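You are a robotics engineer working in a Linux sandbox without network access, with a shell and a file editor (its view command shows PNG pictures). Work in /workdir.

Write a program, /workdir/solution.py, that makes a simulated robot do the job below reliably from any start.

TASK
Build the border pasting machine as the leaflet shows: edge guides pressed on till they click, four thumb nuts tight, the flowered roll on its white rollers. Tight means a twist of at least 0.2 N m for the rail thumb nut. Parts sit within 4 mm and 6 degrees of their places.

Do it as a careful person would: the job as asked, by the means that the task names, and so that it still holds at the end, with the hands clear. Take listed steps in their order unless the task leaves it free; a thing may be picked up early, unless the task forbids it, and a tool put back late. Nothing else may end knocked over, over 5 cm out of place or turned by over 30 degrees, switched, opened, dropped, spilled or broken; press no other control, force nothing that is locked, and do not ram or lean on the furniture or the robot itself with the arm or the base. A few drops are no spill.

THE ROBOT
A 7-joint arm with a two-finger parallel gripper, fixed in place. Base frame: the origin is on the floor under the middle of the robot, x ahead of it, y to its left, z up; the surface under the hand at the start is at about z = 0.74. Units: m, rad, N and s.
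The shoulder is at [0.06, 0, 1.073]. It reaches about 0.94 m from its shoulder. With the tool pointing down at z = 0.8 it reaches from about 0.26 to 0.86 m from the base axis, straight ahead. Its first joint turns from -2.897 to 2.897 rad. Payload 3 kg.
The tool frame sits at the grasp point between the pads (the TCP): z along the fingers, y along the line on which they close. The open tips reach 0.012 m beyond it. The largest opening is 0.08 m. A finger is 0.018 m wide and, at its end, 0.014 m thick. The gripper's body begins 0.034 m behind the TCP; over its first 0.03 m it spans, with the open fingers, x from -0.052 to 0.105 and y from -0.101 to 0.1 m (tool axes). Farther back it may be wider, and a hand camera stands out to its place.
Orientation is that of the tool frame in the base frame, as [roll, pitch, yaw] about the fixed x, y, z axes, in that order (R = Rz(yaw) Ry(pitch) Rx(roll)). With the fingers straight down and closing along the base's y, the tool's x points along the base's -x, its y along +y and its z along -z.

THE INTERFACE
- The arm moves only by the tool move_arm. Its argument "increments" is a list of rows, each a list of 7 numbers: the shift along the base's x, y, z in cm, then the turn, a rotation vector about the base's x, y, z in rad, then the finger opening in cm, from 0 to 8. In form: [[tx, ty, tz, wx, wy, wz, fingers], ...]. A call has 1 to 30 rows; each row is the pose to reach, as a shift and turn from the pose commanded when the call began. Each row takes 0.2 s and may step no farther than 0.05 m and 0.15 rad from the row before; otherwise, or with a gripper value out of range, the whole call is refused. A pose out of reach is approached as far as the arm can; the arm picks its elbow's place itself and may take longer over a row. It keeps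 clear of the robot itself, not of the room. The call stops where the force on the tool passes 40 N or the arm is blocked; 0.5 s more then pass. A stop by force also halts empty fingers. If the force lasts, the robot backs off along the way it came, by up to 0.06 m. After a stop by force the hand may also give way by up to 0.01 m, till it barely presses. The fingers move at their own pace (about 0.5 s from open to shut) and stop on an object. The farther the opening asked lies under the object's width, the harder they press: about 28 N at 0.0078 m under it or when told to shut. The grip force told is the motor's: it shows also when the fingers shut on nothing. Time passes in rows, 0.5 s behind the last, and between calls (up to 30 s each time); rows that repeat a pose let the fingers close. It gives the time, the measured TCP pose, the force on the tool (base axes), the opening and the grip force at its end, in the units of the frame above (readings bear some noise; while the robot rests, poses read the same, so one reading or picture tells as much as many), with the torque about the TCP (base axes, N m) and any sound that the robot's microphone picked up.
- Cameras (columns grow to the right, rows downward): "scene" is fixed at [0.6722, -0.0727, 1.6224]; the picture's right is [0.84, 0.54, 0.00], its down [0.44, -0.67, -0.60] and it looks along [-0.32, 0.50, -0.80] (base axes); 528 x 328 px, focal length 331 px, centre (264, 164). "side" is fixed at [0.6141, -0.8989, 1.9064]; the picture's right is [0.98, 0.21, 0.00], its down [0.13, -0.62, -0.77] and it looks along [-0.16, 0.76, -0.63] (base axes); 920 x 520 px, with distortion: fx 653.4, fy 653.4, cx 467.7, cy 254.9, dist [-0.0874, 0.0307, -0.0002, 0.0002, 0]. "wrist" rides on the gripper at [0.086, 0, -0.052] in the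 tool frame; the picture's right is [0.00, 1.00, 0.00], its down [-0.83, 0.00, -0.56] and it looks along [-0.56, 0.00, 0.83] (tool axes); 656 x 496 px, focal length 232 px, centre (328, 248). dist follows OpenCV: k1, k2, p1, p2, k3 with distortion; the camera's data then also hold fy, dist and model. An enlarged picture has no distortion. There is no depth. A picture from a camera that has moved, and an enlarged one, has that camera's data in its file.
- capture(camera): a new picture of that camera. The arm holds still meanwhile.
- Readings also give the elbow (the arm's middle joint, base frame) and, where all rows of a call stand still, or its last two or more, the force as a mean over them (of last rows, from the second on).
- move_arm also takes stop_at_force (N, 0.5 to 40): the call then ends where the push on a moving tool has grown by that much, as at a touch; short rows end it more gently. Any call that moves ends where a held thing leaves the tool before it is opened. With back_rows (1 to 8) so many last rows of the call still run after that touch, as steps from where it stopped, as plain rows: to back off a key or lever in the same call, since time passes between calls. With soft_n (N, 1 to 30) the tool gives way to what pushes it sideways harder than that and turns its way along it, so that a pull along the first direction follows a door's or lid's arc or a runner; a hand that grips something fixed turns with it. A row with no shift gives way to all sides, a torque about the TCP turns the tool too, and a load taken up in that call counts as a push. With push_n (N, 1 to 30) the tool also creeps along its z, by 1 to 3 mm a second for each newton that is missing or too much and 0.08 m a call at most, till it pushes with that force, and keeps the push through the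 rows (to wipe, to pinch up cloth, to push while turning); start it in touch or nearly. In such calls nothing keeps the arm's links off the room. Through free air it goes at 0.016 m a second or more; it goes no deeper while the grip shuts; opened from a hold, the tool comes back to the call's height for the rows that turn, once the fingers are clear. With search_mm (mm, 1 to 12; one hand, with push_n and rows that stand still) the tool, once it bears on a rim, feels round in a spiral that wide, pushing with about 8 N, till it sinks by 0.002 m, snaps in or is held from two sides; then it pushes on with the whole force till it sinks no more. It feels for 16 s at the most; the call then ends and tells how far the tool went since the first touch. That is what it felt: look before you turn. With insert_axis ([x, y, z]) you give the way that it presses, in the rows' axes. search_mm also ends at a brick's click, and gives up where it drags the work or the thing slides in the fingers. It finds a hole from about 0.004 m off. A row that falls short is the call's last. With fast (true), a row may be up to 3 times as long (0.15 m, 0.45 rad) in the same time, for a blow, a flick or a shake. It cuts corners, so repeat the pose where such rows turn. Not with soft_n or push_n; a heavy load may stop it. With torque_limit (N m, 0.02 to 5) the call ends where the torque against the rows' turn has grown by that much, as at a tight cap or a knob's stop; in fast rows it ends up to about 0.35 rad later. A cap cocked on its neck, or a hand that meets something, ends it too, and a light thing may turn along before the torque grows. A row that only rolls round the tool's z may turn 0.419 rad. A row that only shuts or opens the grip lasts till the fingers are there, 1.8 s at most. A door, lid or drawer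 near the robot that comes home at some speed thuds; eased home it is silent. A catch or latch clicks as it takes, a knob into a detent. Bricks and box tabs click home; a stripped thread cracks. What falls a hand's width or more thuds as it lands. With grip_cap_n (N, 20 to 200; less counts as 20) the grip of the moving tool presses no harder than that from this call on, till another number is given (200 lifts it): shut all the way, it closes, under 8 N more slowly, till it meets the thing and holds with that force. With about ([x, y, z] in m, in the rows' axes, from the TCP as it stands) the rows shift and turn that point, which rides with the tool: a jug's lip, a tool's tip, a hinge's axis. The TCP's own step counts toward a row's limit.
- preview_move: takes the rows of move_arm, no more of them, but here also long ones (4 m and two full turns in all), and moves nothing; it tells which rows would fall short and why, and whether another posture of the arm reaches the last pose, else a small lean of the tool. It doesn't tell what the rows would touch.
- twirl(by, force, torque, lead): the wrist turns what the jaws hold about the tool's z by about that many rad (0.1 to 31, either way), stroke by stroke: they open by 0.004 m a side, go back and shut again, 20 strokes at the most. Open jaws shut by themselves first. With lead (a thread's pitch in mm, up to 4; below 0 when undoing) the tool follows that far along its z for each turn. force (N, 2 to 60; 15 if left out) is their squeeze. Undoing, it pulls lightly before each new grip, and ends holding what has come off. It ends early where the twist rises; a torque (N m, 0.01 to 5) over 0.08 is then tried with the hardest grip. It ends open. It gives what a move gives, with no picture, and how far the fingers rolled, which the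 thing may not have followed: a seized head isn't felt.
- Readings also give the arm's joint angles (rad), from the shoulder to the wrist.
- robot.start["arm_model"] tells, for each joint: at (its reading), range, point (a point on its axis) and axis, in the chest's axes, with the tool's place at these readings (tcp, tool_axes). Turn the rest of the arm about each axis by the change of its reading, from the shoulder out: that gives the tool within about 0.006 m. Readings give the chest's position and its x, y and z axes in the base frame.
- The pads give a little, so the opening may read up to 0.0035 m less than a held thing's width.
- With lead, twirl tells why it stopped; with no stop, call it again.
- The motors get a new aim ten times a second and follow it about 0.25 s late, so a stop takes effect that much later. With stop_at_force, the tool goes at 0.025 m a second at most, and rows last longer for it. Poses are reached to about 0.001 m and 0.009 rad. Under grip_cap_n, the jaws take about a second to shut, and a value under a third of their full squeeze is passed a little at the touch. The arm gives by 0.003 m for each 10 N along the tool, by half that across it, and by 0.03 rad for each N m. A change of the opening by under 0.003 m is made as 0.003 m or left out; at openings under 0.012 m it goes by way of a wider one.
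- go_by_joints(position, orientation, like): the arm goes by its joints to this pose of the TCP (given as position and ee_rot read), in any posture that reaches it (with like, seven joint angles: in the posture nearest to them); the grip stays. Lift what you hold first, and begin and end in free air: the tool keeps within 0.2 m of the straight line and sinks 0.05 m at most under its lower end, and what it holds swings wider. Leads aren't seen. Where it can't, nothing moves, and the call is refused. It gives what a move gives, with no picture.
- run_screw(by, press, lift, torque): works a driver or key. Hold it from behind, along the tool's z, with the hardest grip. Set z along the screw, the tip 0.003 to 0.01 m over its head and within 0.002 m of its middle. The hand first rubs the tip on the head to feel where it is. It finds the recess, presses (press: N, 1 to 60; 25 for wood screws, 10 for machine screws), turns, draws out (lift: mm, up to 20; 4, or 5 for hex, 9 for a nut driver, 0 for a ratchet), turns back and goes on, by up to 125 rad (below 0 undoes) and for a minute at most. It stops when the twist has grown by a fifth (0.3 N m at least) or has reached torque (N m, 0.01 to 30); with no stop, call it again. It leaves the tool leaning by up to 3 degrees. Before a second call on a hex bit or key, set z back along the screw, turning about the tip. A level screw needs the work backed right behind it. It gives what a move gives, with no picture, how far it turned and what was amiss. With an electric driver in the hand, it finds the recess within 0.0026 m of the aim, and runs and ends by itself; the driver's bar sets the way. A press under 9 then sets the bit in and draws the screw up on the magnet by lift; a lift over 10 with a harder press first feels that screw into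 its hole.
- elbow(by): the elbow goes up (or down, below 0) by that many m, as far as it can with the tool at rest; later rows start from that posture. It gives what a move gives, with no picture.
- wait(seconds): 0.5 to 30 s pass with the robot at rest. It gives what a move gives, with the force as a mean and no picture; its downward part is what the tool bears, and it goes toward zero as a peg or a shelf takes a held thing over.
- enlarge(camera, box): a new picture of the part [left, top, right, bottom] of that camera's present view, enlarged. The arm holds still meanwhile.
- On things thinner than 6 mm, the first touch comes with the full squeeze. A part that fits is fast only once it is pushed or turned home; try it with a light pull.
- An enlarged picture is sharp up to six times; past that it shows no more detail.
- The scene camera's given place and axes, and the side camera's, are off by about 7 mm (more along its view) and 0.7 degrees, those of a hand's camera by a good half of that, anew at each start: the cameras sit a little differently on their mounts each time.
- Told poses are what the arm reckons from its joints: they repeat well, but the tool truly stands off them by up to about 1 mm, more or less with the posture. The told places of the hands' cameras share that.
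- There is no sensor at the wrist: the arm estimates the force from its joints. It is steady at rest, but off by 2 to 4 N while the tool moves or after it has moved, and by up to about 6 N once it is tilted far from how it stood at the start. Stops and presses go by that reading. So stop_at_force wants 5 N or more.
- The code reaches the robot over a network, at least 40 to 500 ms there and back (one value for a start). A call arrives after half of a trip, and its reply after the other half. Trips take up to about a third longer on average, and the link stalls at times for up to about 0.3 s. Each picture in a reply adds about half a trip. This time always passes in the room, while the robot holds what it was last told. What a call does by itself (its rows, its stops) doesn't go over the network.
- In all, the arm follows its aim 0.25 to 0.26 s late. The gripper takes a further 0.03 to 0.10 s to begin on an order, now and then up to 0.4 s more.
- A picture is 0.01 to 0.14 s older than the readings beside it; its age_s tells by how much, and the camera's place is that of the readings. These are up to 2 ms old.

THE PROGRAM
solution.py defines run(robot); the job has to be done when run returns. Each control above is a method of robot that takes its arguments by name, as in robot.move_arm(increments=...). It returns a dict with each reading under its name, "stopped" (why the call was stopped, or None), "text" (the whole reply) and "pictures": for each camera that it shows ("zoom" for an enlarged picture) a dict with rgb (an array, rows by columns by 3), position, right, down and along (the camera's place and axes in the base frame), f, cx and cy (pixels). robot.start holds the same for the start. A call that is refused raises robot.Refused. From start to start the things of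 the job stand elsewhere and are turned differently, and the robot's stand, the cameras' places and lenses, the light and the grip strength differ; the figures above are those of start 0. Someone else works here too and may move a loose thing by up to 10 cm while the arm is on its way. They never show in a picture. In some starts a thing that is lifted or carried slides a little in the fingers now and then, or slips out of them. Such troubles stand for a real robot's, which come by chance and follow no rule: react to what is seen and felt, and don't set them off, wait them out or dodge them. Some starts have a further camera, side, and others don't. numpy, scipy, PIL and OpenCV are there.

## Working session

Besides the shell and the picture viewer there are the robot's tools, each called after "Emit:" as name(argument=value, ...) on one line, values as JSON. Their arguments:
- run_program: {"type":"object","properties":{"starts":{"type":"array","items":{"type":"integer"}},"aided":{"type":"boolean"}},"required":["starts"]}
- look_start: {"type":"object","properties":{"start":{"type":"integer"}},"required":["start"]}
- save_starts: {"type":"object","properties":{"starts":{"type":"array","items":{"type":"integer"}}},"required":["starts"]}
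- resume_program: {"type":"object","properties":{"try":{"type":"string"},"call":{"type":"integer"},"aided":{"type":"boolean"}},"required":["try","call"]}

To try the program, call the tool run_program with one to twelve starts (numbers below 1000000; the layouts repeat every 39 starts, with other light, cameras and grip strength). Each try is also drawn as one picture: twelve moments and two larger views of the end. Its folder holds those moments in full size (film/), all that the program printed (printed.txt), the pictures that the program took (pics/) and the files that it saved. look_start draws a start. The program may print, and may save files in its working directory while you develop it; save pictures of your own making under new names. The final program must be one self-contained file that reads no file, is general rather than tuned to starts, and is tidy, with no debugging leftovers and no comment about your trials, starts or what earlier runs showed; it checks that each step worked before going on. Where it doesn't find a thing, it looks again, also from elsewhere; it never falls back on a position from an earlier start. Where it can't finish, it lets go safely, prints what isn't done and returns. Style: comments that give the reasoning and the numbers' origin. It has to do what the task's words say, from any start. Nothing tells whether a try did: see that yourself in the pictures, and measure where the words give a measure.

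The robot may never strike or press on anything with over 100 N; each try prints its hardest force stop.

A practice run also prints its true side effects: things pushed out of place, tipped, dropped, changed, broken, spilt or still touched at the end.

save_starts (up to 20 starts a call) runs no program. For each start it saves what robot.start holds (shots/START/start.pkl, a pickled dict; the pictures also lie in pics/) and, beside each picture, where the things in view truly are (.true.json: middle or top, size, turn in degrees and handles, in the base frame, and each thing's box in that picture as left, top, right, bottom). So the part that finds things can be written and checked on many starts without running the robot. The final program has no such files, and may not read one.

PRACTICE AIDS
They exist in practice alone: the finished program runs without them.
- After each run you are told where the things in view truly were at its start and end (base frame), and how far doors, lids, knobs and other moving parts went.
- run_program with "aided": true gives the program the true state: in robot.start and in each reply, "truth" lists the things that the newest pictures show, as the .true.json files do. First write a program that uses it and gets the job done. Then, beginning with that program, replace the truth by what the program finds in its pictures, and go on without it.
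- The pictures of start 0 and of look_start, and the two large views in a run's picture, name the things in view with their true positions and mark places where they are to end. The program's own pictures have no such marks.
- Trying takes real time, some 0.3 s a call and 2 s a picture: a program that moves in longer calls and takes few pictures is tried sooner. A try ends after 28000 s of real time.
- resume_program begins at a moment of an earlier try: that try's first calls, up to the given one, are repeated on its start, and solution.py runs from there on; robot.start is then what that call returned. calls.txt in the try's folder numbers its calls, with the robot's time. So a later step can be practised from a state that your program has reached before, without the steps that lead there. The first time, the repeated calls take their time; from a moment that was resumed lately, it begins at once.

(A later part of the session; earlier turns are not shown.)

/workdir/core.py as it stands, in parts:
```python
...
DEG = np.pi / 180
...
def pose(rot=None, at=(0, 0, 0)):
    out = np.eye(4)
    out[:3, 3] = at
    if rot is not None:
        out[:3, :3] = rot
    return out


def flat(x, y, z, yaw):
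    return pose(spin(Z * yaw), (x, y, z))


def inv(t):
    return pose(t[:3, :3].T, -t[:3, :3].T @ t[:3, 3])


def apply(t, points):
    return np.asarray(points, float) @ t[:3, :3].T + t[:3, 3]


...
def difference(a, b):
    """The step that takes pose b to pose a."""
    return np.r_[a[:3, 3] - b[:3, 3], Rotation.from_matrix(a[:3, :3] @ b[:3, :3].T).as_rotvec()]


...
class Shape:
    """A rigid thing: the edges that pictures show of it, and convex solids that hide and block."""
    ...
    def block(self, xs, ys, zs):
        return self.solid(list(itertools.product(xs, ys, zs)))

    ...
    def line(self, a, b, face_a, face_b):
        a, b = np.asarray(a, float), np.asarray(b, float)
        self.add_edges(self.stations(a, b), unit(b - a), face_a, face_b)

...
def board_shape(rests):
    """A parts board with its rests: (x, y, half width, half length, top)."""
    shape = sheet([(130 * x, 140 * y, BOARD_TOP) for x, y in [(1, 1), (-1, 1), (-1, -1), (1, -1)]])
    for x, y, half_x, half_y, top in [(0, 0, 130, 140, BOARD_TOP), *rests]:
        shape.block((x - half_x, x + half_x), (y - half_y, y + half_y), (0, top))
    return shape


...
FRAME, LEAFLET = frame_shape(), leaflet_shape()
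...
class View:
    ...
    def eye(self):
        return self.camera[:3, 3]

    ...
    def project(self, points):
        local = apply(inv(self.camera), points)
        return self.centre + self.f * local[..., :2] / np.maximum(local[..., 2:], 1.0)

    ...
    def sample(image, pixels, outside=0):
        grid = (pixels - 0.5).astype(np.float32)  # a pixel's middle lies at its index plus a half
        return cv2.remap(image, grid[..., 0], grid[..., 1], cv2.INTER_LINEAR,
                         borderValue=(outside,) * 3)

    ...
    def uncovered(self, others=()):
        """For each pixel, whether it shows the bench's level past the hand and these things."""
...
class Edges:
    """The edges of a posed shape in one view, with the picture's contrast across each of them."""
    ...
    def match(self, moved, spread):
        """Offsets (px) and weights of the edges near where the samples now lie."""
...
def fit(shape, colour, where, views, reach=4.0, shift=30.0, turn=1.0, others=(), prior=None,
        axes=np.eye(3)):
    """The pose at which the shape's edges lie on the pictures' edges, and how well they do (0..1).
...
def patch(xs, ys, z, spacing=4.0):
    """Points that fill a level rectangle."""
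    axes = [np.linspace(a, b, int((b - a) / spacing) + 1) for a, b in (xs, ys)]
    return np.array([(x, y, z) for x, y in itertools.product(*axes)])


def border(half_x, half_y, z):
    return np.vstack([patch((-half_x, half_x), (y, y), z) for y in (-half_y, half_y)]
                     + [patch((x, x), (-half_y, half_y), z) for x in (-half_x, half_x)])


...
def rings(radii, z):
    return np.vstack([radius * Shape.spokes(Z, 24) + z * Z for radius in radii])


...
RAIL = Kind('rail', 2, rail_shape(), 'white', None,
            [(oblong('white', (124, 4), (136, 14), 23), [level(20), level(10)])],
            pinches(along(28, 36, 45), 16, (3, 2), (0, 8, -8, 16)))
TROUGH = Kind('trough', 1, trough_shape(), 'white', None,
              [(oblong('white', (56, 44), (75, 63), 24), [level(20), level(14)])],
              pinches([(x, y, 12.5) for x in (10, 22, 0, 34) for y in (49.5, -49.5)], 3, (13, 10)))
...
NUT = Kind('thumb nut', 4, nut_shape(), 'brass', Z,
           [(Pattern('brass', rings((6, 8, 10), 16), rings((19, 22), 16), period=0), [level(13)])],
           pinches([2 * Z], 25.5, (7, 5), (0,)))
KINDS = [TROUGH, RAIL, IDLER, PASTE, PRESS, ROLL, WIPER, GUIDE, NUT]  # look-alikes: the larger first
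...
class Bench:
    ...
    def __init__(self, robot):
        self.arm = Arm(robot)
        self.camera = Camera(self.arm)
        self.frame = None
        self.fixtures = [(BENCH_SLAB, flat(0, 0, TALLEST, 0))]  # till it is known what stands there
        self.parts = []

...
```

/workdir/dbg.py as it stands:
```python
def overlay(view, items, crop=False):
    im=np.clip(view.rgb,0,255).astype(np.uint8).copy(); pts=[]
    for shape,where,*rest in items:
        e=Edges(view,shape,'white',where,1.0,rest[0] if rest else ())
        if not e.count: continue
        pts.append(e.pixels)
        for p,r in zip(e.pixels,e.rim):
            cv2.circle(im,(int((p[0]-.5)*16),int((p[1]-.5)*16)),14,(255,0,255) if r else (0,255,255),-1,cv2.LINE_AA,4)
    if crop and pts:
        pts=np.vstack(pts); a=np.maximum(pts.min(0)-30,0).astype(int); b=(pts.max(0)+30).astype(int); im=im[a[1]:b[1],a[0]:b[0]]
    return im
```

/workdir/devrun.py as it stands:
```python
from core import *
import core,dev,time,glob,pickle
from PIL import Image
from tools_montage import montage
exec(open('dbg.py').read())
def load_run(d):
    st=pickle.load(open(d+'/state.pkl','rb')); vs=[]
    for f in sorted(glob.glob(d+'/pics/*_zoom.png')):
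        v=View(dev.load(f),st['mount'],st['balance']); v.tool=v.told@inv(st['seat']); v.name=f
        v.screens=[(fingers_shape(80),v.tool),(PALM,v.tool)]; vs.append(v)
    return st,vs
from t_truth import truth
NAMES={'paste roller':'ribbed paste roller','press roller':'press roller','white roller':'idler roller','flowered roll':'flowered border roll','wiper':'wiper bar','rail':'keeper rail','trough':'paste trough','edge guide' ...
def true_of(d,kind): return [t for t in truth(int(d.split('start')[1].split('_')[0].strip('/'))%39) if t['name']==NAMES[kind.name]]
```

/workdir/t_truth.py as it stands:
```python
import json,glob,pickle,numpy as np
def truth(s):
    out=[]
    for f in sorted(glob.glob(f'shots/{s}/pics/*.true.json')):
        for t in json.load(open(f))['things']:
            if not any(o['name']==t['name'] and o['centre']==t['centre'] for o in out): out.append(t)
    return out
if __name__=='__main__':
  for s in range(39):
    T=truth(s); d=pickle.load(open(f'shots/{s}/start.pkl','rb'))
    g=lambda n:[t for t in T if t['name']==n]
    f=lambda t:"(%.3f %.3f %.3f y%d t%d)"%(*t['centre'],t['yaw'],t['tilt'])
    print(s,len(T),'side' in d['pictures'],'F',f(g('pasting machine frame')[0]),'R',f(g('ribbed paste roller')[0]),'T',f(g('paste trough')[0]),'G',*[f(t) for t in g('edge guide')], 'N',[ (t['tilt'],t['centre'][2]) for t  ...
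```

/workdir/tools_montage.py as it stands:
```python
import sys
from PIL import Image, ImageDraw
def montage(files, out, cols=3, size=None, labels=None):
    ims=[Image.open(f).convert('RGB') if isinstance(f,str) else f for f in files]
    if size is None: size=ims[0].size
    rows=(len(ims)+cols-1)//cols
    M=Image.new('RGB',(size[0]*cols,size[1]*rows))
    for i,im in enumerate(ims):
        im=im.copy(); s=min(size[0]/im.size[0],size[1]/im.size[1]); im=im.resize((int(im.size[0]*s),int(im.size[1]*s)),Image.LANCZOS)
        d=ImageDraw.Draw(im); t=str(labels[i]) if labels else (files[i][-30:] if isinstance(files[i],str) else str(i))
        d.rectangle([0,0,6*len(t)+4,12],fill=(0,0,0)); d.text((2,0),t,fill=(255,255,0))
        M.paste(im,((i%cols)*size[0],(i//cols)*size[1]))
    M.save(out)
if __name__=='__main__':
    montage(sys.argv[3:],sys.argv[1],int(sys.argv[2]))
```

Emit:
run_program(starts=[3,8,13,25,27,34,38,1,19,24], aided=true)

```text
start 3: the program ran to its end; ended at 126 s after 58 calls; force stops 0; side effects: none; picture: runs/009_start3/film.png
truly, at the start (base frame, m): pasting machine frame middle [0.462, 0.499, 0.789], turned -46.0 degrees; ribbed paste roller middle [0.136, 0.741, 0.776], turned -46.0 degrees; press roller middle [0.176, 0.699, 0.764], turned -46.0 degrees; idler roller middle [0.209, 0.665, 0.762], turned -46.0 degrees; idler roller middle [0.241, 0.632, 0.762], turned -46.0 degrees; wiper bar middle [0.275, 0.597, 0.764], turned -46.0 degrees; flowered border roll middle [0.266, 0.814, 0.773], turned -46.0 degrees; paste trough middle [0.793, 0.3, 0.76], turned -139.0 degrees; keeper rail middle [0.633, 0.228, 0.76], turned -43.0 degrees; keeper rail middle [0.663, 0.26, 0.76], turned -43.0 degrees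; edge guide middle [0.326, 0.795, 0.755], turned 77.0 degrees; edge guide middle [0.343, 0.739, 0.755], turned -95.0 degrees; rail thumb nut middle [0.493, 0.263, 0.755], turned 129.0 degrees; rail thumb nut middle [0.577, 0.213, 0.755], turned -43.0 degrees; rail thumb nut middle [0.604, 0.407, 0.753], turned -135.0 degrees; rail thumb nut middle [0.669, 0.315, 0.755], turned 64.0 degrees
truly, at the end (base frame, m): pasting machine frame middle [0.462, 0.499, 0.789], turned -46.0 degrees; ribbed paste roller middle [0.136, 0.741, 0.776], turned -46.0 degrees; press roller middle [0.176, 0.699, 0.764], turned -46.0 degrees; idler roller middle [0.209, 0.665, 0.762], turned -46.0 degrees; idler roller middle [0.241, 0.632, 0.762], turned -46.0 degrees; wiper bar middle [0.275, 0.597, 0.764], turned -46.0 degrees; flowered border roll middle [0.266, 0.814, 0.773], turned -46.0 degrees; paste trough middle [0.793, 0.3, 0.76], turned -139.0 degrees; keeper rail middle [0.633, 0.228, 0.76], turned -43.0 degrees; keeper rail middle [0.663, 0.26, 0.76], turned -43.0 degrees; edge guide middle [0.326, 0.795, 0.755], turned 77.0 degrees; edge guide middle [0.343, 0.739, 0.755], turned -95.0 degrees; rail thumb nut middle [0.493, 0.263, 0.755], turned 129.0 degrees; rail thumb nut middle [0.577, 0.213, 0.755], turned -43.0 degrees; rail thumb nut middle [0.604, 0.407, 0.753], turned -135.0 degrees; rail thumb nut middle [0.669, 0.315, 0.755], turned 64.0 degrees
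[0.53, 0.75] 3 9 4 [2, 2, 2, 2, 2, 2] 0.679

start 8: the program ran to its end; ended at 133 s after 58 calls; force stops 0; side effects: none; picture: runs/009_start8/film.png
truly, at the start (base frame, m): pasting machine frame middle [0.376, 0.404, 0.789], turned -42.0 degrees; ribbed paste roller middle [0.049, 0.636, 0.776], turned -44.0 degrees; press roller middle [0.091, 0.596, 0.764], turned -44.0 degrees; idler roller middle [0.125, 0.563, 0.762], turned -44.0 degrees; idler roller middle [0.158, 0.53, 0.762], turned -44.0 degrees; wiper bar middle [0.257, 0.503, 0.749], turned 67.0 degrees; flowered border roll middle [0.177, 0.714, 0.773], turned -44.0 degrees; paste trough middle [0.699, 0.294, 0.76], turned -61.0 degrees; keeper rail middle [0.54, 0.148, 0.76], turned -42.0 degrees; keeper rail middle [0.569, 0.18, 0.76], turned -42.0 degrees; edge guide middle [0.396, 0.587, 0.748], turned -3.0 degrees; edge guide middle [0.283, 0.613, 0.755], turned -77.0 degrees; rail thumb nut middle [0.59, 0.411, 0.747], turned 70.0 degrees; rail thumb nut middle [0.412, 0.18, 0.755], turned 70.0 degrees; rail thumb nut middle [0.525, 0.042, 0.753], turned 136.0 degrees; rail thumb nut middle [0.517, 0.305, 0.755], turned -121.0 degrees
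truly, at the end (base frame, m): pasting machine frame middle [0.376, 0.404, 0.789], turned -42.0 degrees; ribbed paste roller middle [0.049, 0.636, 0.776], turned -44.0 degrees; press roller middle [0.091, 0.596, 0.764], turned -44.0 degrees; idler roller middle [0.125, 0.563, 0.762], turned -44.0 degrees; idler roller middle [0.158, 0.53, 0.762], turned -44.0 degrees; wiper bar middle [0.257, 0.503, 0.749], turned 67.0 degrees; flowered border roll middle [0.177, 0.714, 0.773], turned -44.0 degrees; paste trough middle [0.699, 0.294, 0.76], turned -61.0 degrees; keeper rail middle [0.54, 0.148, 0.76], turned -42.0 degrees; keeper rail middle [0.569, 0.18, 0.76], turned -42.0 degrees; edge guide middle [0.396, 0.587, 0.748], turned -3.0 degrees; edge guide middle [0.283, 0.613, 0.755], turned -77.0 degrees; rail thumb nut middle [0.59, 0.411, 0.747], turned 70.0 degrees; rail thumb nut middle [0.412, 0.18, 0.755], turned 70.0 degrees; rail thumb nut middle [0.525, 0.042, 0.753], turned 136.0 degrees; rail thumb nut middle [0.517, 0.305, 0.755], turned -121.0 degrees
[0.4, 0.69] 3 9 4 [2, 2, 2, 2, 2, 2] 2.157

start 13: the program ran to its end; ended at 119 s after 58 calls; force stops 0; side effects: none; picture: runs/009_start13/film.png
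truly, at the start (base frame, m): pasting machine frame middle [0.41, 0.525, 0.789], turned -145.0 degrees; ribbed paste roller middle [0.113, 0.767, 0.776], turned -52.0 degrees; press roller middle [0.149, 0.722, 0.764], turned -52.0 degrees; idler roller middle [0.179, 0.684, 0.762], turned -52.0 degrees; idler roller middle [0.207, 0.648, 0.762], turned -52.0 degrees; wiper bar middle [0.233, 0.548, 0.748], turned -89.0 degrees; flowered border roll middle [0.25, 0.827, 0.773], turned -52.0 degrees; paste trough middle [0.687, 0.422, 0.76], turned -137.0 degrees; keeper rail middle [0.566, 0.271, 0.76], turned -47.0 degrees; keeper rail middle [0.598, 0.301, 0.76], turned -47.0 degrees; edge guide middle [0.317, 0.711, 0.755], turned -47.0 degrees; edge guide middle [0.37, 0.729, 0.755], turned 55.0 degrees; rail thumb nut middle [0.465, 0.272, 0.755], turned -29.0 degrees; rail thumb nut middle [0.694, 0.272, 0.755], turned 11.0 degrees; rail thumb nut middle [0.613, 0.367, 0.755], turned -146.0 degrees; rail thumb nut middle [0.556, 0.452, 0.75], turned 39.0 degrees
truly, at the end (base frame, m): pasting machine frame middle [0.41, 0.525, 0.789], turned -145.0 degrees; ribbed paste roller middle [0.113, 0.767, 0.776], turned -52.0 degrees; press roller middle [0.149, 0.722, 0.764], turned -52.0 degrees; idler roller middle [0.179, 0.684, 0.762], turned -52.0 degrees; idler roller middle [0.207, 0.648, 0.762], turned -52.0 degrees; wiper bar middle [0.233, 0.548, 0.748], turned -89.0 degrees; flowered border roll middle [0.25, 0.827, 0.773], turned -52.0 degrees; paste trough middle [0.687, 0.422, 0.76], turned -137.0 degrees; keeper rail middle [0.566, 0.271, 0.76], turned -47.0 degrees; keeper rail middle [0.598, 0.301, 0.76], turned -47.0 degrees; edge guide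 middle [0.317, 0.711, 0.755], turned -47.0 degrees; edge guide middle [0.37, 0.729, 0.755], turned 55.0 degrees; rail thumb nut middle [0.465, 0.272, 0.755], turned -29.0 degrees; rail thumb nut middle [0.694, 0.272, 0.755], turned 11.0 degrees; rail thumb nut middle [0.613, 0.367, 0.755], turned -146.0 degrees; rail thumb nut middle [0.556, 0.452, 0.75], turned 39.0 degrees
[0.53, 0.79] 3 9 4 [2, 2, 2, 2, 2, 2] 0.532

start 25: the program ran to its end; ended at 131 s after 59 calls; force stops 0; side effects: none; picture: runs/009_start25/film.png
truly, at the start (base frame, m): pasting machine frame middle [0.483, 0.362, 0.789], turned -43.0 degrees; ribbed paste roller middle [0.172, 0.627, 0.776], turned -51.0 degrees; press roller middle [0.208, 0.582, 0.764], turned -51.0 degrees; idler roller middle [0.238, 0.544, 0.762], turned -51.0 degrees; idler roller middle [0.266, 0.508, 0.762], turned -51.0 degrees; wiper bar middle [0.427, 0.562, 0.761], turned 150.0 degrees; flowered border roll middle [0.309, 0.688, 0.773], turned -51.0 degrees; paste trough middle [0.814, 0.189, 0.76], turned 55.0 degrees; keeper rail middle [0.661, 0.123, 0.76], turned -43.0 degrees; keeper rail middle [0.69, 0.155, 0.76], turned -43.0 degrees; edge guide middle [0.341, 0.414, 0.747], turned 122.0 degrees; edge guide middle [0.418, 0.675, 0.748], turned 60.0 degrees; rail thumb nut middle [0.675, 0.35, 0.753], turned 49.0 degrees; rail thumb nut middle [0.717, 0.267, 0.755], turned 57.0 degrees; rail thumb nut middle [0.567, 0.094, 0.749], turned -169.0 degrees; rail thumb nut middle [0.682, 0.212, 0.755], turned -123.0 degrees
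truly, at the end (base frame, m): pasting machine frame middle [0.483, 0.362, 0.789], turned -43.0 degrees; ribbed paste roller middle [0.172, 0.627, 0.776], turned -51.0 degrees; press roller middle [0.208, 0.582, 0.764], turned -51.0 degrees; idler roller middle [0.238, 0.544, 0.762], turned -51.0 degrees; idler roller middle [0.266, 0.508, 0.762], turned -51.0 degrees; wiper bar middle [0.427, 0.562, 0.761], turned 150.0 degrees; flowered border roll middle [0.309, 0.688, 0.773], turned -51.0 degrees; paste trough middle [0.814, 0.189, 0.76], turned 55.0 degrees; keeper rail middle [0.661, 0.123, 0.76], turned -43.0 degrees; keeper rail middle [0.69, 0.155, 0.76], turned -43.0 degrees; edge guide middle [0.341, 0.414, 0.747], turned 122.0 degrees; edge guide middle [0.418, 0.675, 0.748], turned 60.0 degrees; rail thumb nut middle [0.675, 0.35, 0.753], turned 49.0 degrees; rail thumb nut middle [0.717, 0.267, 0.755], turned 57.0 degrees; rail thumb nut middle [0.567, 0.094, 0.749], turned -169.0 degrees; rail thumb nut middle [0.682, 0.212, 0.755], turned -123.0 degrees
[0.44, 0.66] 3 9 4 [2, 2, 2, 2, 2, 2] 0.752

start 27: the program ran to its end; ended at 129 s after 58 calls; force stops 0; side effects: none; picture: runs/009_start27/film.png
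truly, at the start (base frame, m): pasting machine frame middle [0.433, 0.335, 0.789], turned 135.0 degrees; ribbed paste roller middle [0.124, 0.567, 0.776], turned -46.0 degrees; press roller middle [0.165, 0.526, 0.764], turned -46.0 degrees; idler roller middle [0.199, 0.492, 0.762], turned -46.0 degrees; idler roller middle [0.231, 0.459, 0.762], turned -46.0 degrees; wiper bar middle [0.264, 0.425, 0.764], turned -46.0 degrees; flowered border roll middle [0.255, 0.642, 0.773], turned -46.0 degrees; paste trough middle [0.641, 0.211, 0.76], turned -75.0 degrees; keeper rail middle [0.574, 0.046, 0.76], turned -47.0 degrees; keeper rail middle [0.605, 0.075, 0.76], turned -47.0 degrees; edge guide middle [0.314, 0.629, 0.755], turned -128.0 degrees; edge guide middle [0.377, 0.551, 0.755], turned -24.0 degrees; rail thumb nut middle [0.496, -0.001, 0.753], turned -51.0 degrees; rail thumb nut middle [0.72, 0.09, 0.755], turned 134.0 degrees; rail thumb nut middle [0.672, 0.067, 0.755], turned -95.0 degrees; rail thumb nut middle [0.605, -0.091, 0.755], turned -38.0 degrees
truly, at the end (base frame, m): pasting machine frame middle [0.433, 0.335, 0.789], turned 135.0 degrees; ribbed paste roller middle [0.124, 0.567, 0.776], turned -46.0 degrees; press roller middle [0.165, 0.526, 0.764], turned -46.0 degrees; idler roller middle [0.199, 0.492, 0.762], turned -46.0 degrees; idler roller middle [0.231, 0.459, 0.762], turned -46.0 degrees; wiper bar middle [0.264, 0.425, 0.764], turned -46.0 degrees; flowered border roll middle [0.255, 0.642, 0.773], turned -46.0 degrees; paste trough middle [0.641, 0.211, 0.76], turned -75.0 degrees; keeper rail middle [0.574, 0.046, 0.76], turned -47.0 degrees; keeper rail middle [0.605, 0.075, 0.76], turned -47.0 degrees; edge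 guide middle [0.314, 0.629, 0.755], turned -128.0 degrees; edge guide middle [0.377, 0.551, 0.755], turned -24.0 degrees; rail thumb nut middle [0.496, -0.001, 0.753], turned -51.0 degrees; rail thumb nut middle [0.72, 0.09, 0.755], turned 134.0 degrees; rail thumb nut middle [0.672, 0.067, 0.755], turned -95.0 degrees; rail thumb nut middle [0.605, -0.091, 0.755], turned -38.0 degrees
[0.7, 0.46] 3 9 4 [2, 2, 2, 2, 2, 2] 0.972

start 34: the program ran to its end; ended at 133 s after 58 calls; force stops 0; side effects: none; picture: runs/009_start34/film.png
truly, at the start (base frame, m): pasting machine frame middle [0.491, 0.497, 0.789], turned -137.0 degrees; ribbed paste roller middle [0.149, 0.745, 0.776], turned -47.0 degrees; press roller middle [0.188, 0.702, 0.764], turned -47.0 degrees; idler roller middle [0.221, 0.667, 0.762], turned -47.0 degrees; idler roller middle [0.252, 0.633, 0.762], turned -47.0 degrees; wiper bar middle [0.285, 0.597, 0.764], turned -47.0 degrees; flowered border roll middle [0.282, 0.815, 0.773], turned -47.0 degrees; paste trough middle [0.755, 0.28, 0.76], turned -138.0 degrees; keeper rail middle [0.611, 0.228, 0.76], turned -46.0 degrees; keeper rail middle [0.642, 0.258, 0.76], turned -46.0 degrees; edge guide middle [0.376, 0.725, 0.755], turned 11.0 degrees; edge guide middle [0.411, 0.733, 0.755], turned 158.0 degrees; rail thumb nut middle [0.645, 0.434, 0.755], turned 91.0 degrees; rail thumb nut middle [0.492, 0.289, 0.755], turned 86.0 degrees; rail thumb nut middle [0.685, 0.469, 0.747], turned 0.0 degrees; rail thumb nut middle [0.675, 0.338, 0.755], turned -36.0 degrees
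truly, at the end (base frame, m): pasting machine frame middle [0.491, 0.497, 0.789], turned -137.0 degrees; ribbed paste roller middle [0.149, 0.745, 0.776], turned -47.0 degrees; press roller middle [0.188, 0.702, 0.764], turned -47.0 degrees; idler roller middle [0.221, 0.667, 0.762], turned -47.0 degrees; idler roller middle [0.252, 0.633, 0.762], turned -47.0 degrees; wiper bar middle [0.285, 0.597, 0.764], turned -47.0 degrees; flowered border roll middle [0.282, 0.815, 0.773], turned -47.0 degrees; paste trough middle [0.755, 0.28, 0.76], turned -138.0 degrees; keeper rail middle [0.611, 0.228, 0.76], turned -46.0 degrees; keeper rail middle [0.642, 0.258, 0.76], turned -46.0 degrees; edge guide middle [0.376, 0.725, 0.755], turned 11.0 degrees; edge guide middle [0.411, 0.733, 0.755], turned 158.0 degrees; rail thumb nut middle [0.645, 0.434, 0.755], turned 91.0 degrees; rail thumb nut middle [0.492, 0.289, 0.755], turned 86.0 degrees; rail thumb nut middle [0.685, 0.469, 0.747], turned 0.0 degrees; rail thumb nut middle [0.675, 0.338, 0.755], turned -36.0 degrees
[0.5, 0.82] 3 9 4 [2, 2, 2, 2, 2, 2] 2.178

start 38: the program ran to its end; ended at 134 s after 58 calls; force stops 0; side effects: none; picture: runs/009_start38/film.png
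truly, at the start (base frame, m): pasting machine frame middle [0.433, 0.546, 0.789], turned 22.0 degrees; ribbed paste roller middle [0.102, 0.757, 0.776], turned -45.0 degrees; press roller middle [0.143, 0.716, 0.764], turned -45.0 degrees; idler roller middle [0.177, 0.682, 0.762], turned -45.0 degrees; idler roller middle [0.209, 0.649, 0.762], turned -45.0 degrees; wiper bar middle [0.243, 0.615, 0.764], turned -45.0 degrees; flowered border roll middle [0.231, 0.832, 0.773], turned -45.0 degrees; paste trough middle [0.684, 0.401, 0.76], turned -44.0 degrees; keeper rail middle [0.602, 0.287, 0.76], turned -44.0 degrees; keeper rail middle [0.632, 0.318, 0.76], turned -44.0 degrees; edge guide middle [0.338, 0.816, 0.747], turned 12.0 degrees; edge guide middle [0.363, 0.81, 0.747], turned 122.0 degrees; rail thumb nut middle [0.47, 0.326, 0.755], turned 132.0 degrees; rail thumb nut middle [0.63, 0.496, 0.755], turned 46.0 degrees; rail thumb nut middle [0.596, 0.43, 0.755], turned 65.0 degrees; rail thumb nut middle [0.738, 0.288, 0.755], turned 174.0 degrees
truly, at the end (base frame, m): pasting machine frame middle [0.433, 0.546, 0.789], turned 22.0 degrees; ribbed paste roller middle [0.102, 0.757, 0.776], turned -45.0 degrees; press roller middle [0.143, 0.716, 0.764], turned -45.0 degrees; idler roller middle [0.177, 0.682, 0.762], turned -45.0 degrees; idler roller middle [0.209, 0.649, 0.762], turned -45.0 degrees; wiper bar middle [0.243, 0.615, 0.764], turned -45.0 degrees; flowered border roll middle [0.231, 0.832, 0.773], turned -45.0 degrees; paste trough middle [0.684, 0.401, 0.76], turned -44.0 degrees; keeper rail middle [0.602, 0.287, 0.76], turned -44.0 degrees; keeper rail middle [0.632, 0.318, 0.76], turned -44.0 degrees; edge guide middle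 [0.338, 0.816, 0.747], turned 12.0 degrees; edge guide middle [0.363, 0.81, 0.747], turned 122.0 degrees; rail thumb nut middle [0.47, 0.326, 0.755], turned 132.0 degrees; rail thumb nut middle [0.63, 0.496, 0.755], turned 46.0 degrees; rail thumb nut middle [0.596, 0.43, 0.755], turned 65.0 degrees; rail thumb nut middle [0.738, 0.288, 0.755], turned 174.0 degrees
[0.82, 0.51] 3 9 4 [2, 2, 2, 2, 2, 2] 0.841

start 1: the program ran to its end; ended at 122 s after 58 calls; force stops 0; side effects: none; picture: runs/009_start1/film.png
truly, at the start (base frame, m): pasting machine frame middle [0.586, 0.485, 0.789], turned -42.0 degrees; ribbed paste roller middle [0.243, 0.686, 0.776], turned -45.0 degrees; press roller middle [0.284, 0.645, 0.764], turned -45.0 degrees; idler roller middle [0.318, 0.611, 0.762], turned -45.0 degrees; idler roller middle [0.35, 0.579, 0.762], turned -45.0 degrees; wiper bar middle [0.384, 0.545, 0.764], turned -45.0 degrees; flowered border roll middle [0.372, 0.762, 0.773], turned -45.0 degrees; paste trough middle [0.854, 0.291, 0.76], turned 9.0 degrees; keeper rail middle [0.72, 0.2, 0.76], turned -45.0 degrees; keeper rail middle [0.75, 0.23, 0.76], turned -45.0 degrees; edge guide middle [0.423, 0.546, 0.755], turned 52.0 degrees; edge guide middle [0.3, 0.789, 0.755], turned 129.0 degrees; rail thumb nut middle [0.604, 0.2, 0.751], turned -82.0 degrees; rail thumb nut middle [0.559, 0.242, 0.747], turned 38.0 degrees; rail thumb nut middle [0.695, 0.138, 0.755], turned -9.0 degrees; rail thumb nut middle [0.751, 0.358, 0.755], turned 133.0 degrees
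truly, at the end (base frame, m): pasting machine frame middle [0.586, 0.485, 0.789], turned -42.0 degrees; ribbed paste roller middle [0.243, 0.686, 0.776], turned -45.0 degrees; press roller middle [0.284, 0.645, 0.764], turned -45.0 degrees; idler roller middle [0.318, 0.611, 0.762], turned -45.0 degrees; idler roller middle [0.35, 0.579, 0.762], turned -45.0 degrees; wiper bar middle [0.384, 0.545, 0.764], turned -45.0 degrees; flowered border roll middle [0.372, 0.762, 0.773], turned -45.0 degrees; paste trough middle [0.854, 0.291, 0.76], turned 9.0 degrees; keeper rail middle [0.72, 0.2, 0.76], turned -45.0 degrees; keeper rail middle [0.75, 0.23, 0.76], turned -45.0 degrees; edge guide middle [0.423, 0.546, 0.755], turned 52.0 degrees; edge guide middle [0.3, 0.789, 0.755], turned 129.0 degrees; rail thumb nut middle [0.604, 0.2, 0.751], turned -82.0 degrees; rail thumb nut middle [0.559, 0.242, 0.747], turned 38.0 degrees; rail thumb nut middle [0.695, 0.138, 0.755], turned -9.0 degrees; rail thumb nut middle [0.751, 0.358, 0.755], turned 133.0 degrees
[0.43, 0.67] 3 9 4 [2, 2, 2, 2, 2, 2] 0.503

start 19: the program ran to its end; ended at 149 s after 58 calls; force stops 0; side effects: none; picture: runs/009_start19/film.png
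truly, at the start (base frame, m): pasting machine frame middle [0.478, 0.446, 0.789], turned -50.0 degrees; ribbed paste roller middle [0.137, 0.651, 0.776], turned -45.0 degrees; press roller middle [0.178, 0.61, 0.764], turned -45.0 degrees; idler roller middle [0.212, 0.576, 0.762], turned -45.0 degrees; idler roller middle [0.244, 0.543, 0.762], turned -45.0 degrees; wiper bar middle [0.278, 0.509, 0.764], turned -45.0 degrees; flowered border roll middle [0.266, 0.726, 0.773], turned -45.0 degrees; paste trough middle [0.785, 0.239, 0.76], turned 57.0 degrees; keeper rail middle [0.63, 0.18, 0.76], turned -42.0 degrees; keeper rail middle [0.659, 0.212, 0.76], turned -42.0 degrees; edge guide middle [0.35, 0.695, 0.755], turned 133.0 degrees; edge guide middle [0.246, 0.789, 0.755], turned 168.0 degrees; rail thumb nut middle [0.55, 0.198, 0.755], turned 124.0 degrees; rail thumb nut middle [0.658, 0.264, 0.755], turned -114.0 degrees; rail thumb nut middle [0.72, 0.32, 0.755], turned -102.0 degrees; rail thumb nut middle [0.607, 0.106, 0.755], turned -96.0 degrees
truly, at the end (base frame, m): pasting machine frame middle [0.478, 0.446, 0.789], turned -50.0 degrees; ribbed paste roller middle [0.137, 0.651, 0.776], turned -45.0 degrees; press roller middle [0.178, 0.61, 0.764], turned -45.0 degrees; idler roller middle [0.212, 0.576, 0.762], turned -45.0 degrees; idler roller middle [0.244, 0.543, 0.762], turned -45.0 degrees; wiper bar middle [0.278, 0.509, 0.764], turned -45.0 degrees; flowered border roll middle [0.266, 0.726, 0.773], turned -45.0 degrees; paste trough middle [0.785, 0.239, 0.76], turned 57.0 degrees; keeper rail middle [0.63, 0.18, 0.76], turned -42.0 degrees; keeper rail middle [0.659, 0.212, 0.76], turned -42.0 degrees; edge guide middle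 [0.35, 0.695, 0.755], turned 133.0 degrees; edge guide middle [0.246, 0.789, 0.755], turned 168.0 degrees; rail thumb nut middle [0.55, 0.198, 0.755], turned 124.0 degrees; rail thumb nut middle [0.658, 0.264, 0.755], turned -114.0 degrees; rail thumb nut middle [0.72, 0.32, 0.755], turned -102.0 degrees; rail thumb nut middle [0.607, 0.106, 0.755], turned -96.0 degrees
[0.46, 0.68] 3 9 4 [2, 2, 2, 2, 2, 2] 0.585

start 24: the program ran to its end; ended at 130 s after 58 calls; force stops 0; side effects: none; picture: runs/009_start24/film.png
truly, at the start (base frame, m): pasting machine frame middle [0.281, 0.503, 0.789], turned -134.0 degrees; ribbed paste roller middle [-0.043, 0.695, 0.776], turned -51.0 degrees; press roller middle [-0.006, 0.65, 0.764], turned -51.0 degrees; idler roller middle [0.024, 0.613, 0.762], turned -51.0 degrees; idler roller middle [0.053, 0.577, 0.762], turned -51.0 degrees; wiper bar middle [0.222, 0.609, 0.753], turned -51.0 degrees; flowered border roll middle [0.093, 0.757, 0.773], turned -51.0 degrees; paste trough middle [0.548, 0.338, 0.76], turned -45.0 degrees; keeper rail middle [0.464, 0.225, 0.76], turned -45.0 degrees; keeper rail middle [0.494, 0.256, 0.76], turned -45.0 degrees; edge guide middle [0.05, 0.484, 0.755], turned -164.0 degrees; edge guide middle [0.034, 0.779, 0.755], turned 18.0 degrees; rail thumb nut middle [0.617, 0.271, 0.755], turned -60.0 degrees; rail thumb nut middle [0.288, 0.226, 0.747], turned 60.0 degrees; rail thumb nut middle [0.461, 0.377, 0.755], turned -103.0 degrees; rail thumb nut middle [0.471, 0.171, 0.755], turned -42.0 degrees
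truly, at the end (base frame, m): pasting machine frame middle [0.281, 0.503, 0.789], turned -134.0 degrees; ribbed paste roller middle [-0.043, 0.695, 0.776], turned -51.0 degrees; press roller middle [-0.006, 0.65, 0.764], turned -51.0 degrees; idler roller middle [0.024, 0.613, 0.762], turned -51.0 degrees; idler roller middle [0.053, 0.577, 0.762], turned -51.0 degrees; wiper bar middle [0.222, 0.609, 0.753], turned -51.0 degrees; flowered border roll middle [0.093, 0.757, 0.773], turned -51.0 degrees; paste trough middle [0.548, 0.338, 0.76], turned -45.0 degrees; keeper rail middle [0.464, 0.225, 0.76], turned -45.0 degrees; keeper rail middle [0.494, 0.256, 0.76], turned -45.0 degrees; edge guide middle [0.05, 0.484, 0.755], turned -164.0 degrees; edge guide middle [0.034, 0.779, 0.755], turned 18.0 degrees; rail thumb nut middle [0.617, 0.271, 0.755], turned -60.0 degrees; rail thumb nut middle [0.288, 0.226, 0.747], turned 60.0 degrees; rail thumb nut middle [0.461, 0.377, 0.755], turned -103.0 degrees; rail thumb nut middle [0.471, 0.171, 0.755], turned -42.0 degrees
[0.48, 0.81] 3 9 4 [2, 2, 2, 2, 2, 2] 1.028
```

```bash
cd /workdir && cat > t_col.py <<'E'
from devrun import *
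import sys
def tpose(kind,t):
    c=np.array(t['centre'])*1000; y=t['yaw']*DEG
    if kind in (RAIL,): return flat(*c,y)
    return flat(*c,y+np.pi/2)
acc={}
for d in sys.argv[1:]:
    st,vs=load_run(d); vs=vs[:st['n']]
    for v in vs: v.uncovered([(FRAME,st['frame']),(LEAFLET,st['fixtures'][1])])
    def add(name,P):
        o=[]
        for v in vs:
            px=v.project(P)[None]; m=v.sample(v.uncovered(),px)[0]>.99
            if m.sum()>len(P)*.6:
                c=v.sample(v.rgb,px)[0][m]+4; o.append(np.median(np.c_[c[:,0]/c[:,1],c[:,2]/c[:,1],c[:,1]],0))
        acc.setdefault(name,[]).extend(o)
    for k in KINDS:
        for t in true_of(d,k):
            p=k.sights[0][0]; P=p.points[p.weights>0]*[1,.6,0]+[0,0,{NUT:6,TROUGH:-9}.get(k,0)]
            if k is NUT: P=rings((7,9),6)
            add(k.name,apply(tpose(k,t),P))
    add('bench',apply(st['frame'],border(150,105,0)))
    add('frame',apply(st['frame'],patch((-100,100),(-40,40),10,10))) 
    for t in st['seen']:
        if t['name']=='parts board': add('board',apply(flat(*np.array(t['centre'][:2])*1000,748,t['yaw']*DEG),border(120,130,0)))
        if 'shorts' in t['name']: add('cloth',np.array(t['centre'])*1000+patch((-30,30),(-30,30),30))
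for n,o in acc.items():
    if o: o=np.array(o); print('%-14s'%n,len(o),*[np.percentile(o[:,i],[0,5,50,95,100]).round(2 if i<2 else 0) for i in range(3)])
E
python t_col.py runs/009_start*; python -c "
from tools_montage import montage
import glob
ds=sorted(glob.glob('runs/009_start*'))
montage([sorted(glob.glob(d+'/pics/*_zoom.png'))[i] for d in ds[:6] for i in (14,15)],'v/a1.png',4,size=(400,300))
"
```

```text
trough         50 [0.98 0.98 0.98 1.   1.01] [0.94 0.95 0.96 0.99 1.03] [202. 208. 242. 258. 259.]
rail           84 [0.95 0.96 0.97 0.99 1.01] [0.97 0.98 1.   1.04 1.06] [141. 148. 206. 259. 259.]
white roller   95 [0.97 0.98 0.98 1.01 1.02] [0.92 0.94 0.96 1.02 1.06] [187. 199. 239. 258. 259.]
paste roller   36 [2.65 2.7  3.18 3.87 4.  ] [0.46 0.5  0.7  0.8  0.81] [31. 34. 54. 82. 83.]
press roller   45 [0.86 0.88 0.93 0.97 1.01] [0.89 0.93 1.05 1.16 1.19] [17. 21. 39. 65. 67.]
flowered roll  44 [0.98 0.99 1.03 1.05 1.06] [0.83 0.84 0.87 0.91 0.95] [156. 163. 216. 249. 254.]
wiper          53 [0.89 1.04 1.21 1.25 1.26] [0.05 0.05 0.11 0.73 0.87] [ 60.  81. 133. 189. 231.]
edge guide     115 [0.24 0.38 0.58 0.74 1.03] [1.2  1.51 1.66 1.79 1.83] [ 51.  70.  97. 130. 147.]
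thumb nut      183 [1.   1.11 1.24 1.3  1.33] [0.11 0.17 0.29 0.64 0.81] [ 71.  95. 137. 223. 252.]
bench          38 [0.87 0.87 0.88 0.88 0.88] [0.95 0.95 0.96 0.96 0.96] [ 96. 100. 126. 150. 155.]
frame          47 [0.43 0.45 0.55 0.66 0.69] [0.64 0.67 0.75 0.81 0.83] [ 67.  80. 114. 132. 140.]
```

View /workdir/v/a1.png

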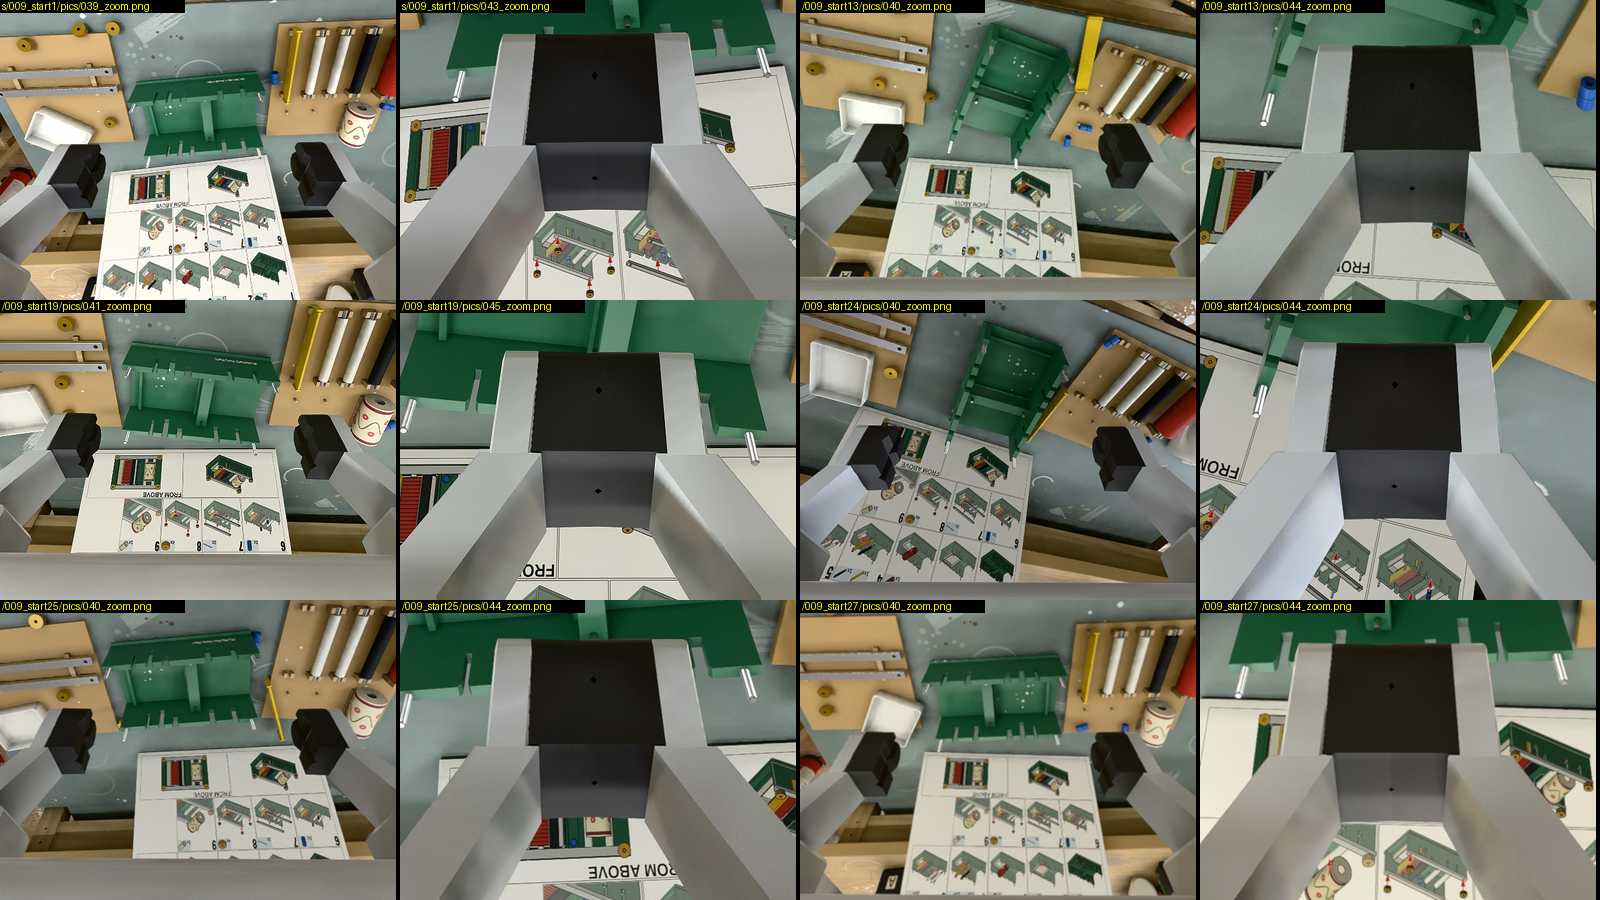

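```bash
cd /workdir && cat > t_pad.py <<'E'
from devrun import *
import sys
from scipy.spatial import cKDTree
def marks(w,t0=9.3,t1=8.3,z0=-6,zt=10.3,zr=-6,t2=7.8,t3=7.8,xf=8.8):
    s=Shape(0.5)
    for k in (-1,1):
        y=lambda t:k*(w/2+t)
        s.line((xf,y(t0),-5),(xf,y(t1),8),X,k*Y*.01-X)
        s.line((8,y(2),zt),(8,y(7.5),zt),X,Z*.01-X)
        s.line((xf,y(2),z0),(xf,y(7),z0),X,-Z)
        s.line((-xf,y(2),zr),(-xf,y(6.5),zr),-Z,Z-.01*X)
        if w<1: s.line((7,y(t2),-6),(-7,y(t3),-6),-Z,k*Y*.01+Z)
    return s.block((-1,1),(-1,1),(-90,-89))
runs=[]
for d in sys.argv[1:]:
    st,vs=load_run(d); i=st['n']+st['m']+1; pair=vs[i:i+2]
    for v in pair: v.screens=[]
    runs.append((d,st,pair))
p0=dict(t0=9.3,t1=8.3,z0=-6,zt=10.3,zr=-6,t2=7.8,t3=7.8); keys=list(p0); p=np.array(list(p0.values()),float); off=np.zeros((len(runs),3))
for it in range(4):
    obs=[]
    for j,(d,st,pair) in enumerate(runs):
        for v,w in zip(pair,(80,0)):
            sh=marks(w,*p); T=v.tool@pose(None,off[j])
            T,q=fit(sh,'black',T,[v],3 if it==0 else 1,shift=2 if it==0 else .7,turn=1e-4)
            e=Edges(v,sh,'black',T,1.2,()); o,wt,_=e.match(np.zeros(e.count),.8 if it<2 else .3); k=wt>.25
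            obs.append((j,v,w,(e.pixels+o[:,None]*e.across)[k],apply(inv(T),e.world[k]),e.across[k],e.scale[k]))
    def res(x):
        out=[]; sh={w:marks(w,*x[:len(p)]) for w in (0,80)}; o=x[len(p):].reshape(-1,3)
        for j,v,w,px,loc,ac,sc in obs:
            P,t=sh[w].edges[:,0],sh[w].edges[:,1]; _,i=cKDTree(P).query(loc); P=P[i]+t[i]*((loc-P[i])*t[i]).sum(1)[:,None]
            out.append(((v.project(apply(v.tool,P+o[j]))-px)*ac).sum(1)/sc*5)
        return np.r_[np.concatenate(out),o.mean(0)*30,(x[:len(p)]-list(p0.values()))*.3]
    x0=np.r_[p,off.ravel()]
    s=least_squares(res,x0,lambda x:np.column_stack([(res(x+d)-res(x-d))/.04 for d in np.eye(len(x))*.02]),loss='soft_l1',f_scale=.5,max_nfev=8)
    p=s.x[:len(p)]; off=s.x[len(p):].reshape(-1,3)
print(dict(zip(keys,p.round(2).tolist())),np.median(abs(s.fun))/5)
ims=[]
for (d,st,pair),o in zip(runs,off):
    sep=[apply(inv(v.tool),fit(marks(w,*p),'black',v.tool,[v],4,turn=1e-4)[0][:3,3]).round(2) for v,w in zip(pair,(80,0))]
    print(d[-7:],o.round(2),*sep,(difference(st['mount'],np.eye(4))*[1,1,1,1e3,1e3,1e3]).round(1))
    ims+=[Image.fromarray(overlay(v,[(marks(w,*p),v.tool@pose(None,o))],True)) for v,w in zip(pair,(80,0))]
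montage(ims[:8],'v/a1.png',4,size=(400,300))
E
python t_pad.py runs/009_start*
```

```text
{'t0': 8.12, 't1': 8.12, 'z0': -7.01, 'zt': 8.38, 'zr': -6.84, 't2': 6.97, 't3': 6.97} 0.03250276643160031
_start1 [ 3.38 -0.68  0.58] [ 3.37 -0.6   0.59] [ 3.49 -0.69  0.53] [ 1.4 -0.5  9.9 -0.5  5.5  5.2]
start13 [ 1.92  1.28 -0.18] [ 2.06  1.43 -0.27] [ 1.9   1.26 -0.17] [ 0.2  0.3  3.1  5.3  0.9 -1.6]
start19 [ 0.7  -0.17 -0.14] [ 0.72 -0.17 -0.14] [ 0.71 -0.17 -0.15] [-0.3  1.7 -3.8 -1.5  1.8 -9.9]
start24 [ 1.61 -0.83  0.36] [ 1.61 -0.82  0.37] [ 1.7  -0.82  0.3 ] [ 2.4 -3.3  1.9 -3.7 -2.  -3.2]
start25 [ 3.02  0.06 -0.09] [ 3.08 -0.03 -0.14] [ 2.98  0.08 -0.06] [-4.3 -1.2 -2.1  2.3 -6.9  1.3]
start27 [ 2.96 -0.92 -0.38] [ 3.08 -0.77 -0.58] [ 2.84 -0.95 -0.31] [ 1.1 -2.6  4.7 -7.9 -4.3 -4.5]
_start3 [ 3.35 -0.37 -0.94] [ 3.35 -0.34 -0.96] [ 3.51 -0.37 -1.02] [-1.8  1.5  1.3  3.5 -3.8  2.1]
start34 [3.21 0.74 0.34] [3.25 0.71 0.35] [3.2  0.75 0.34] [ 0.7  0.3 -2.7 -2.6 -0.6  3.1]
start38 [2.76 0.97 0.28] [2.77 1.03 0.28] [2.88 0.97 0.21] [ 1.1 -1.3  0.6 -0.3 -5.1 -2.9]
_start8 [ 3.27 -0.6   0.01] [ 3.29 -0.5  -0.01] [ 3.32 -0.61 -0.03] [ 0.1  1.6 -2.5  1.9 -4.6 -9.6]
```

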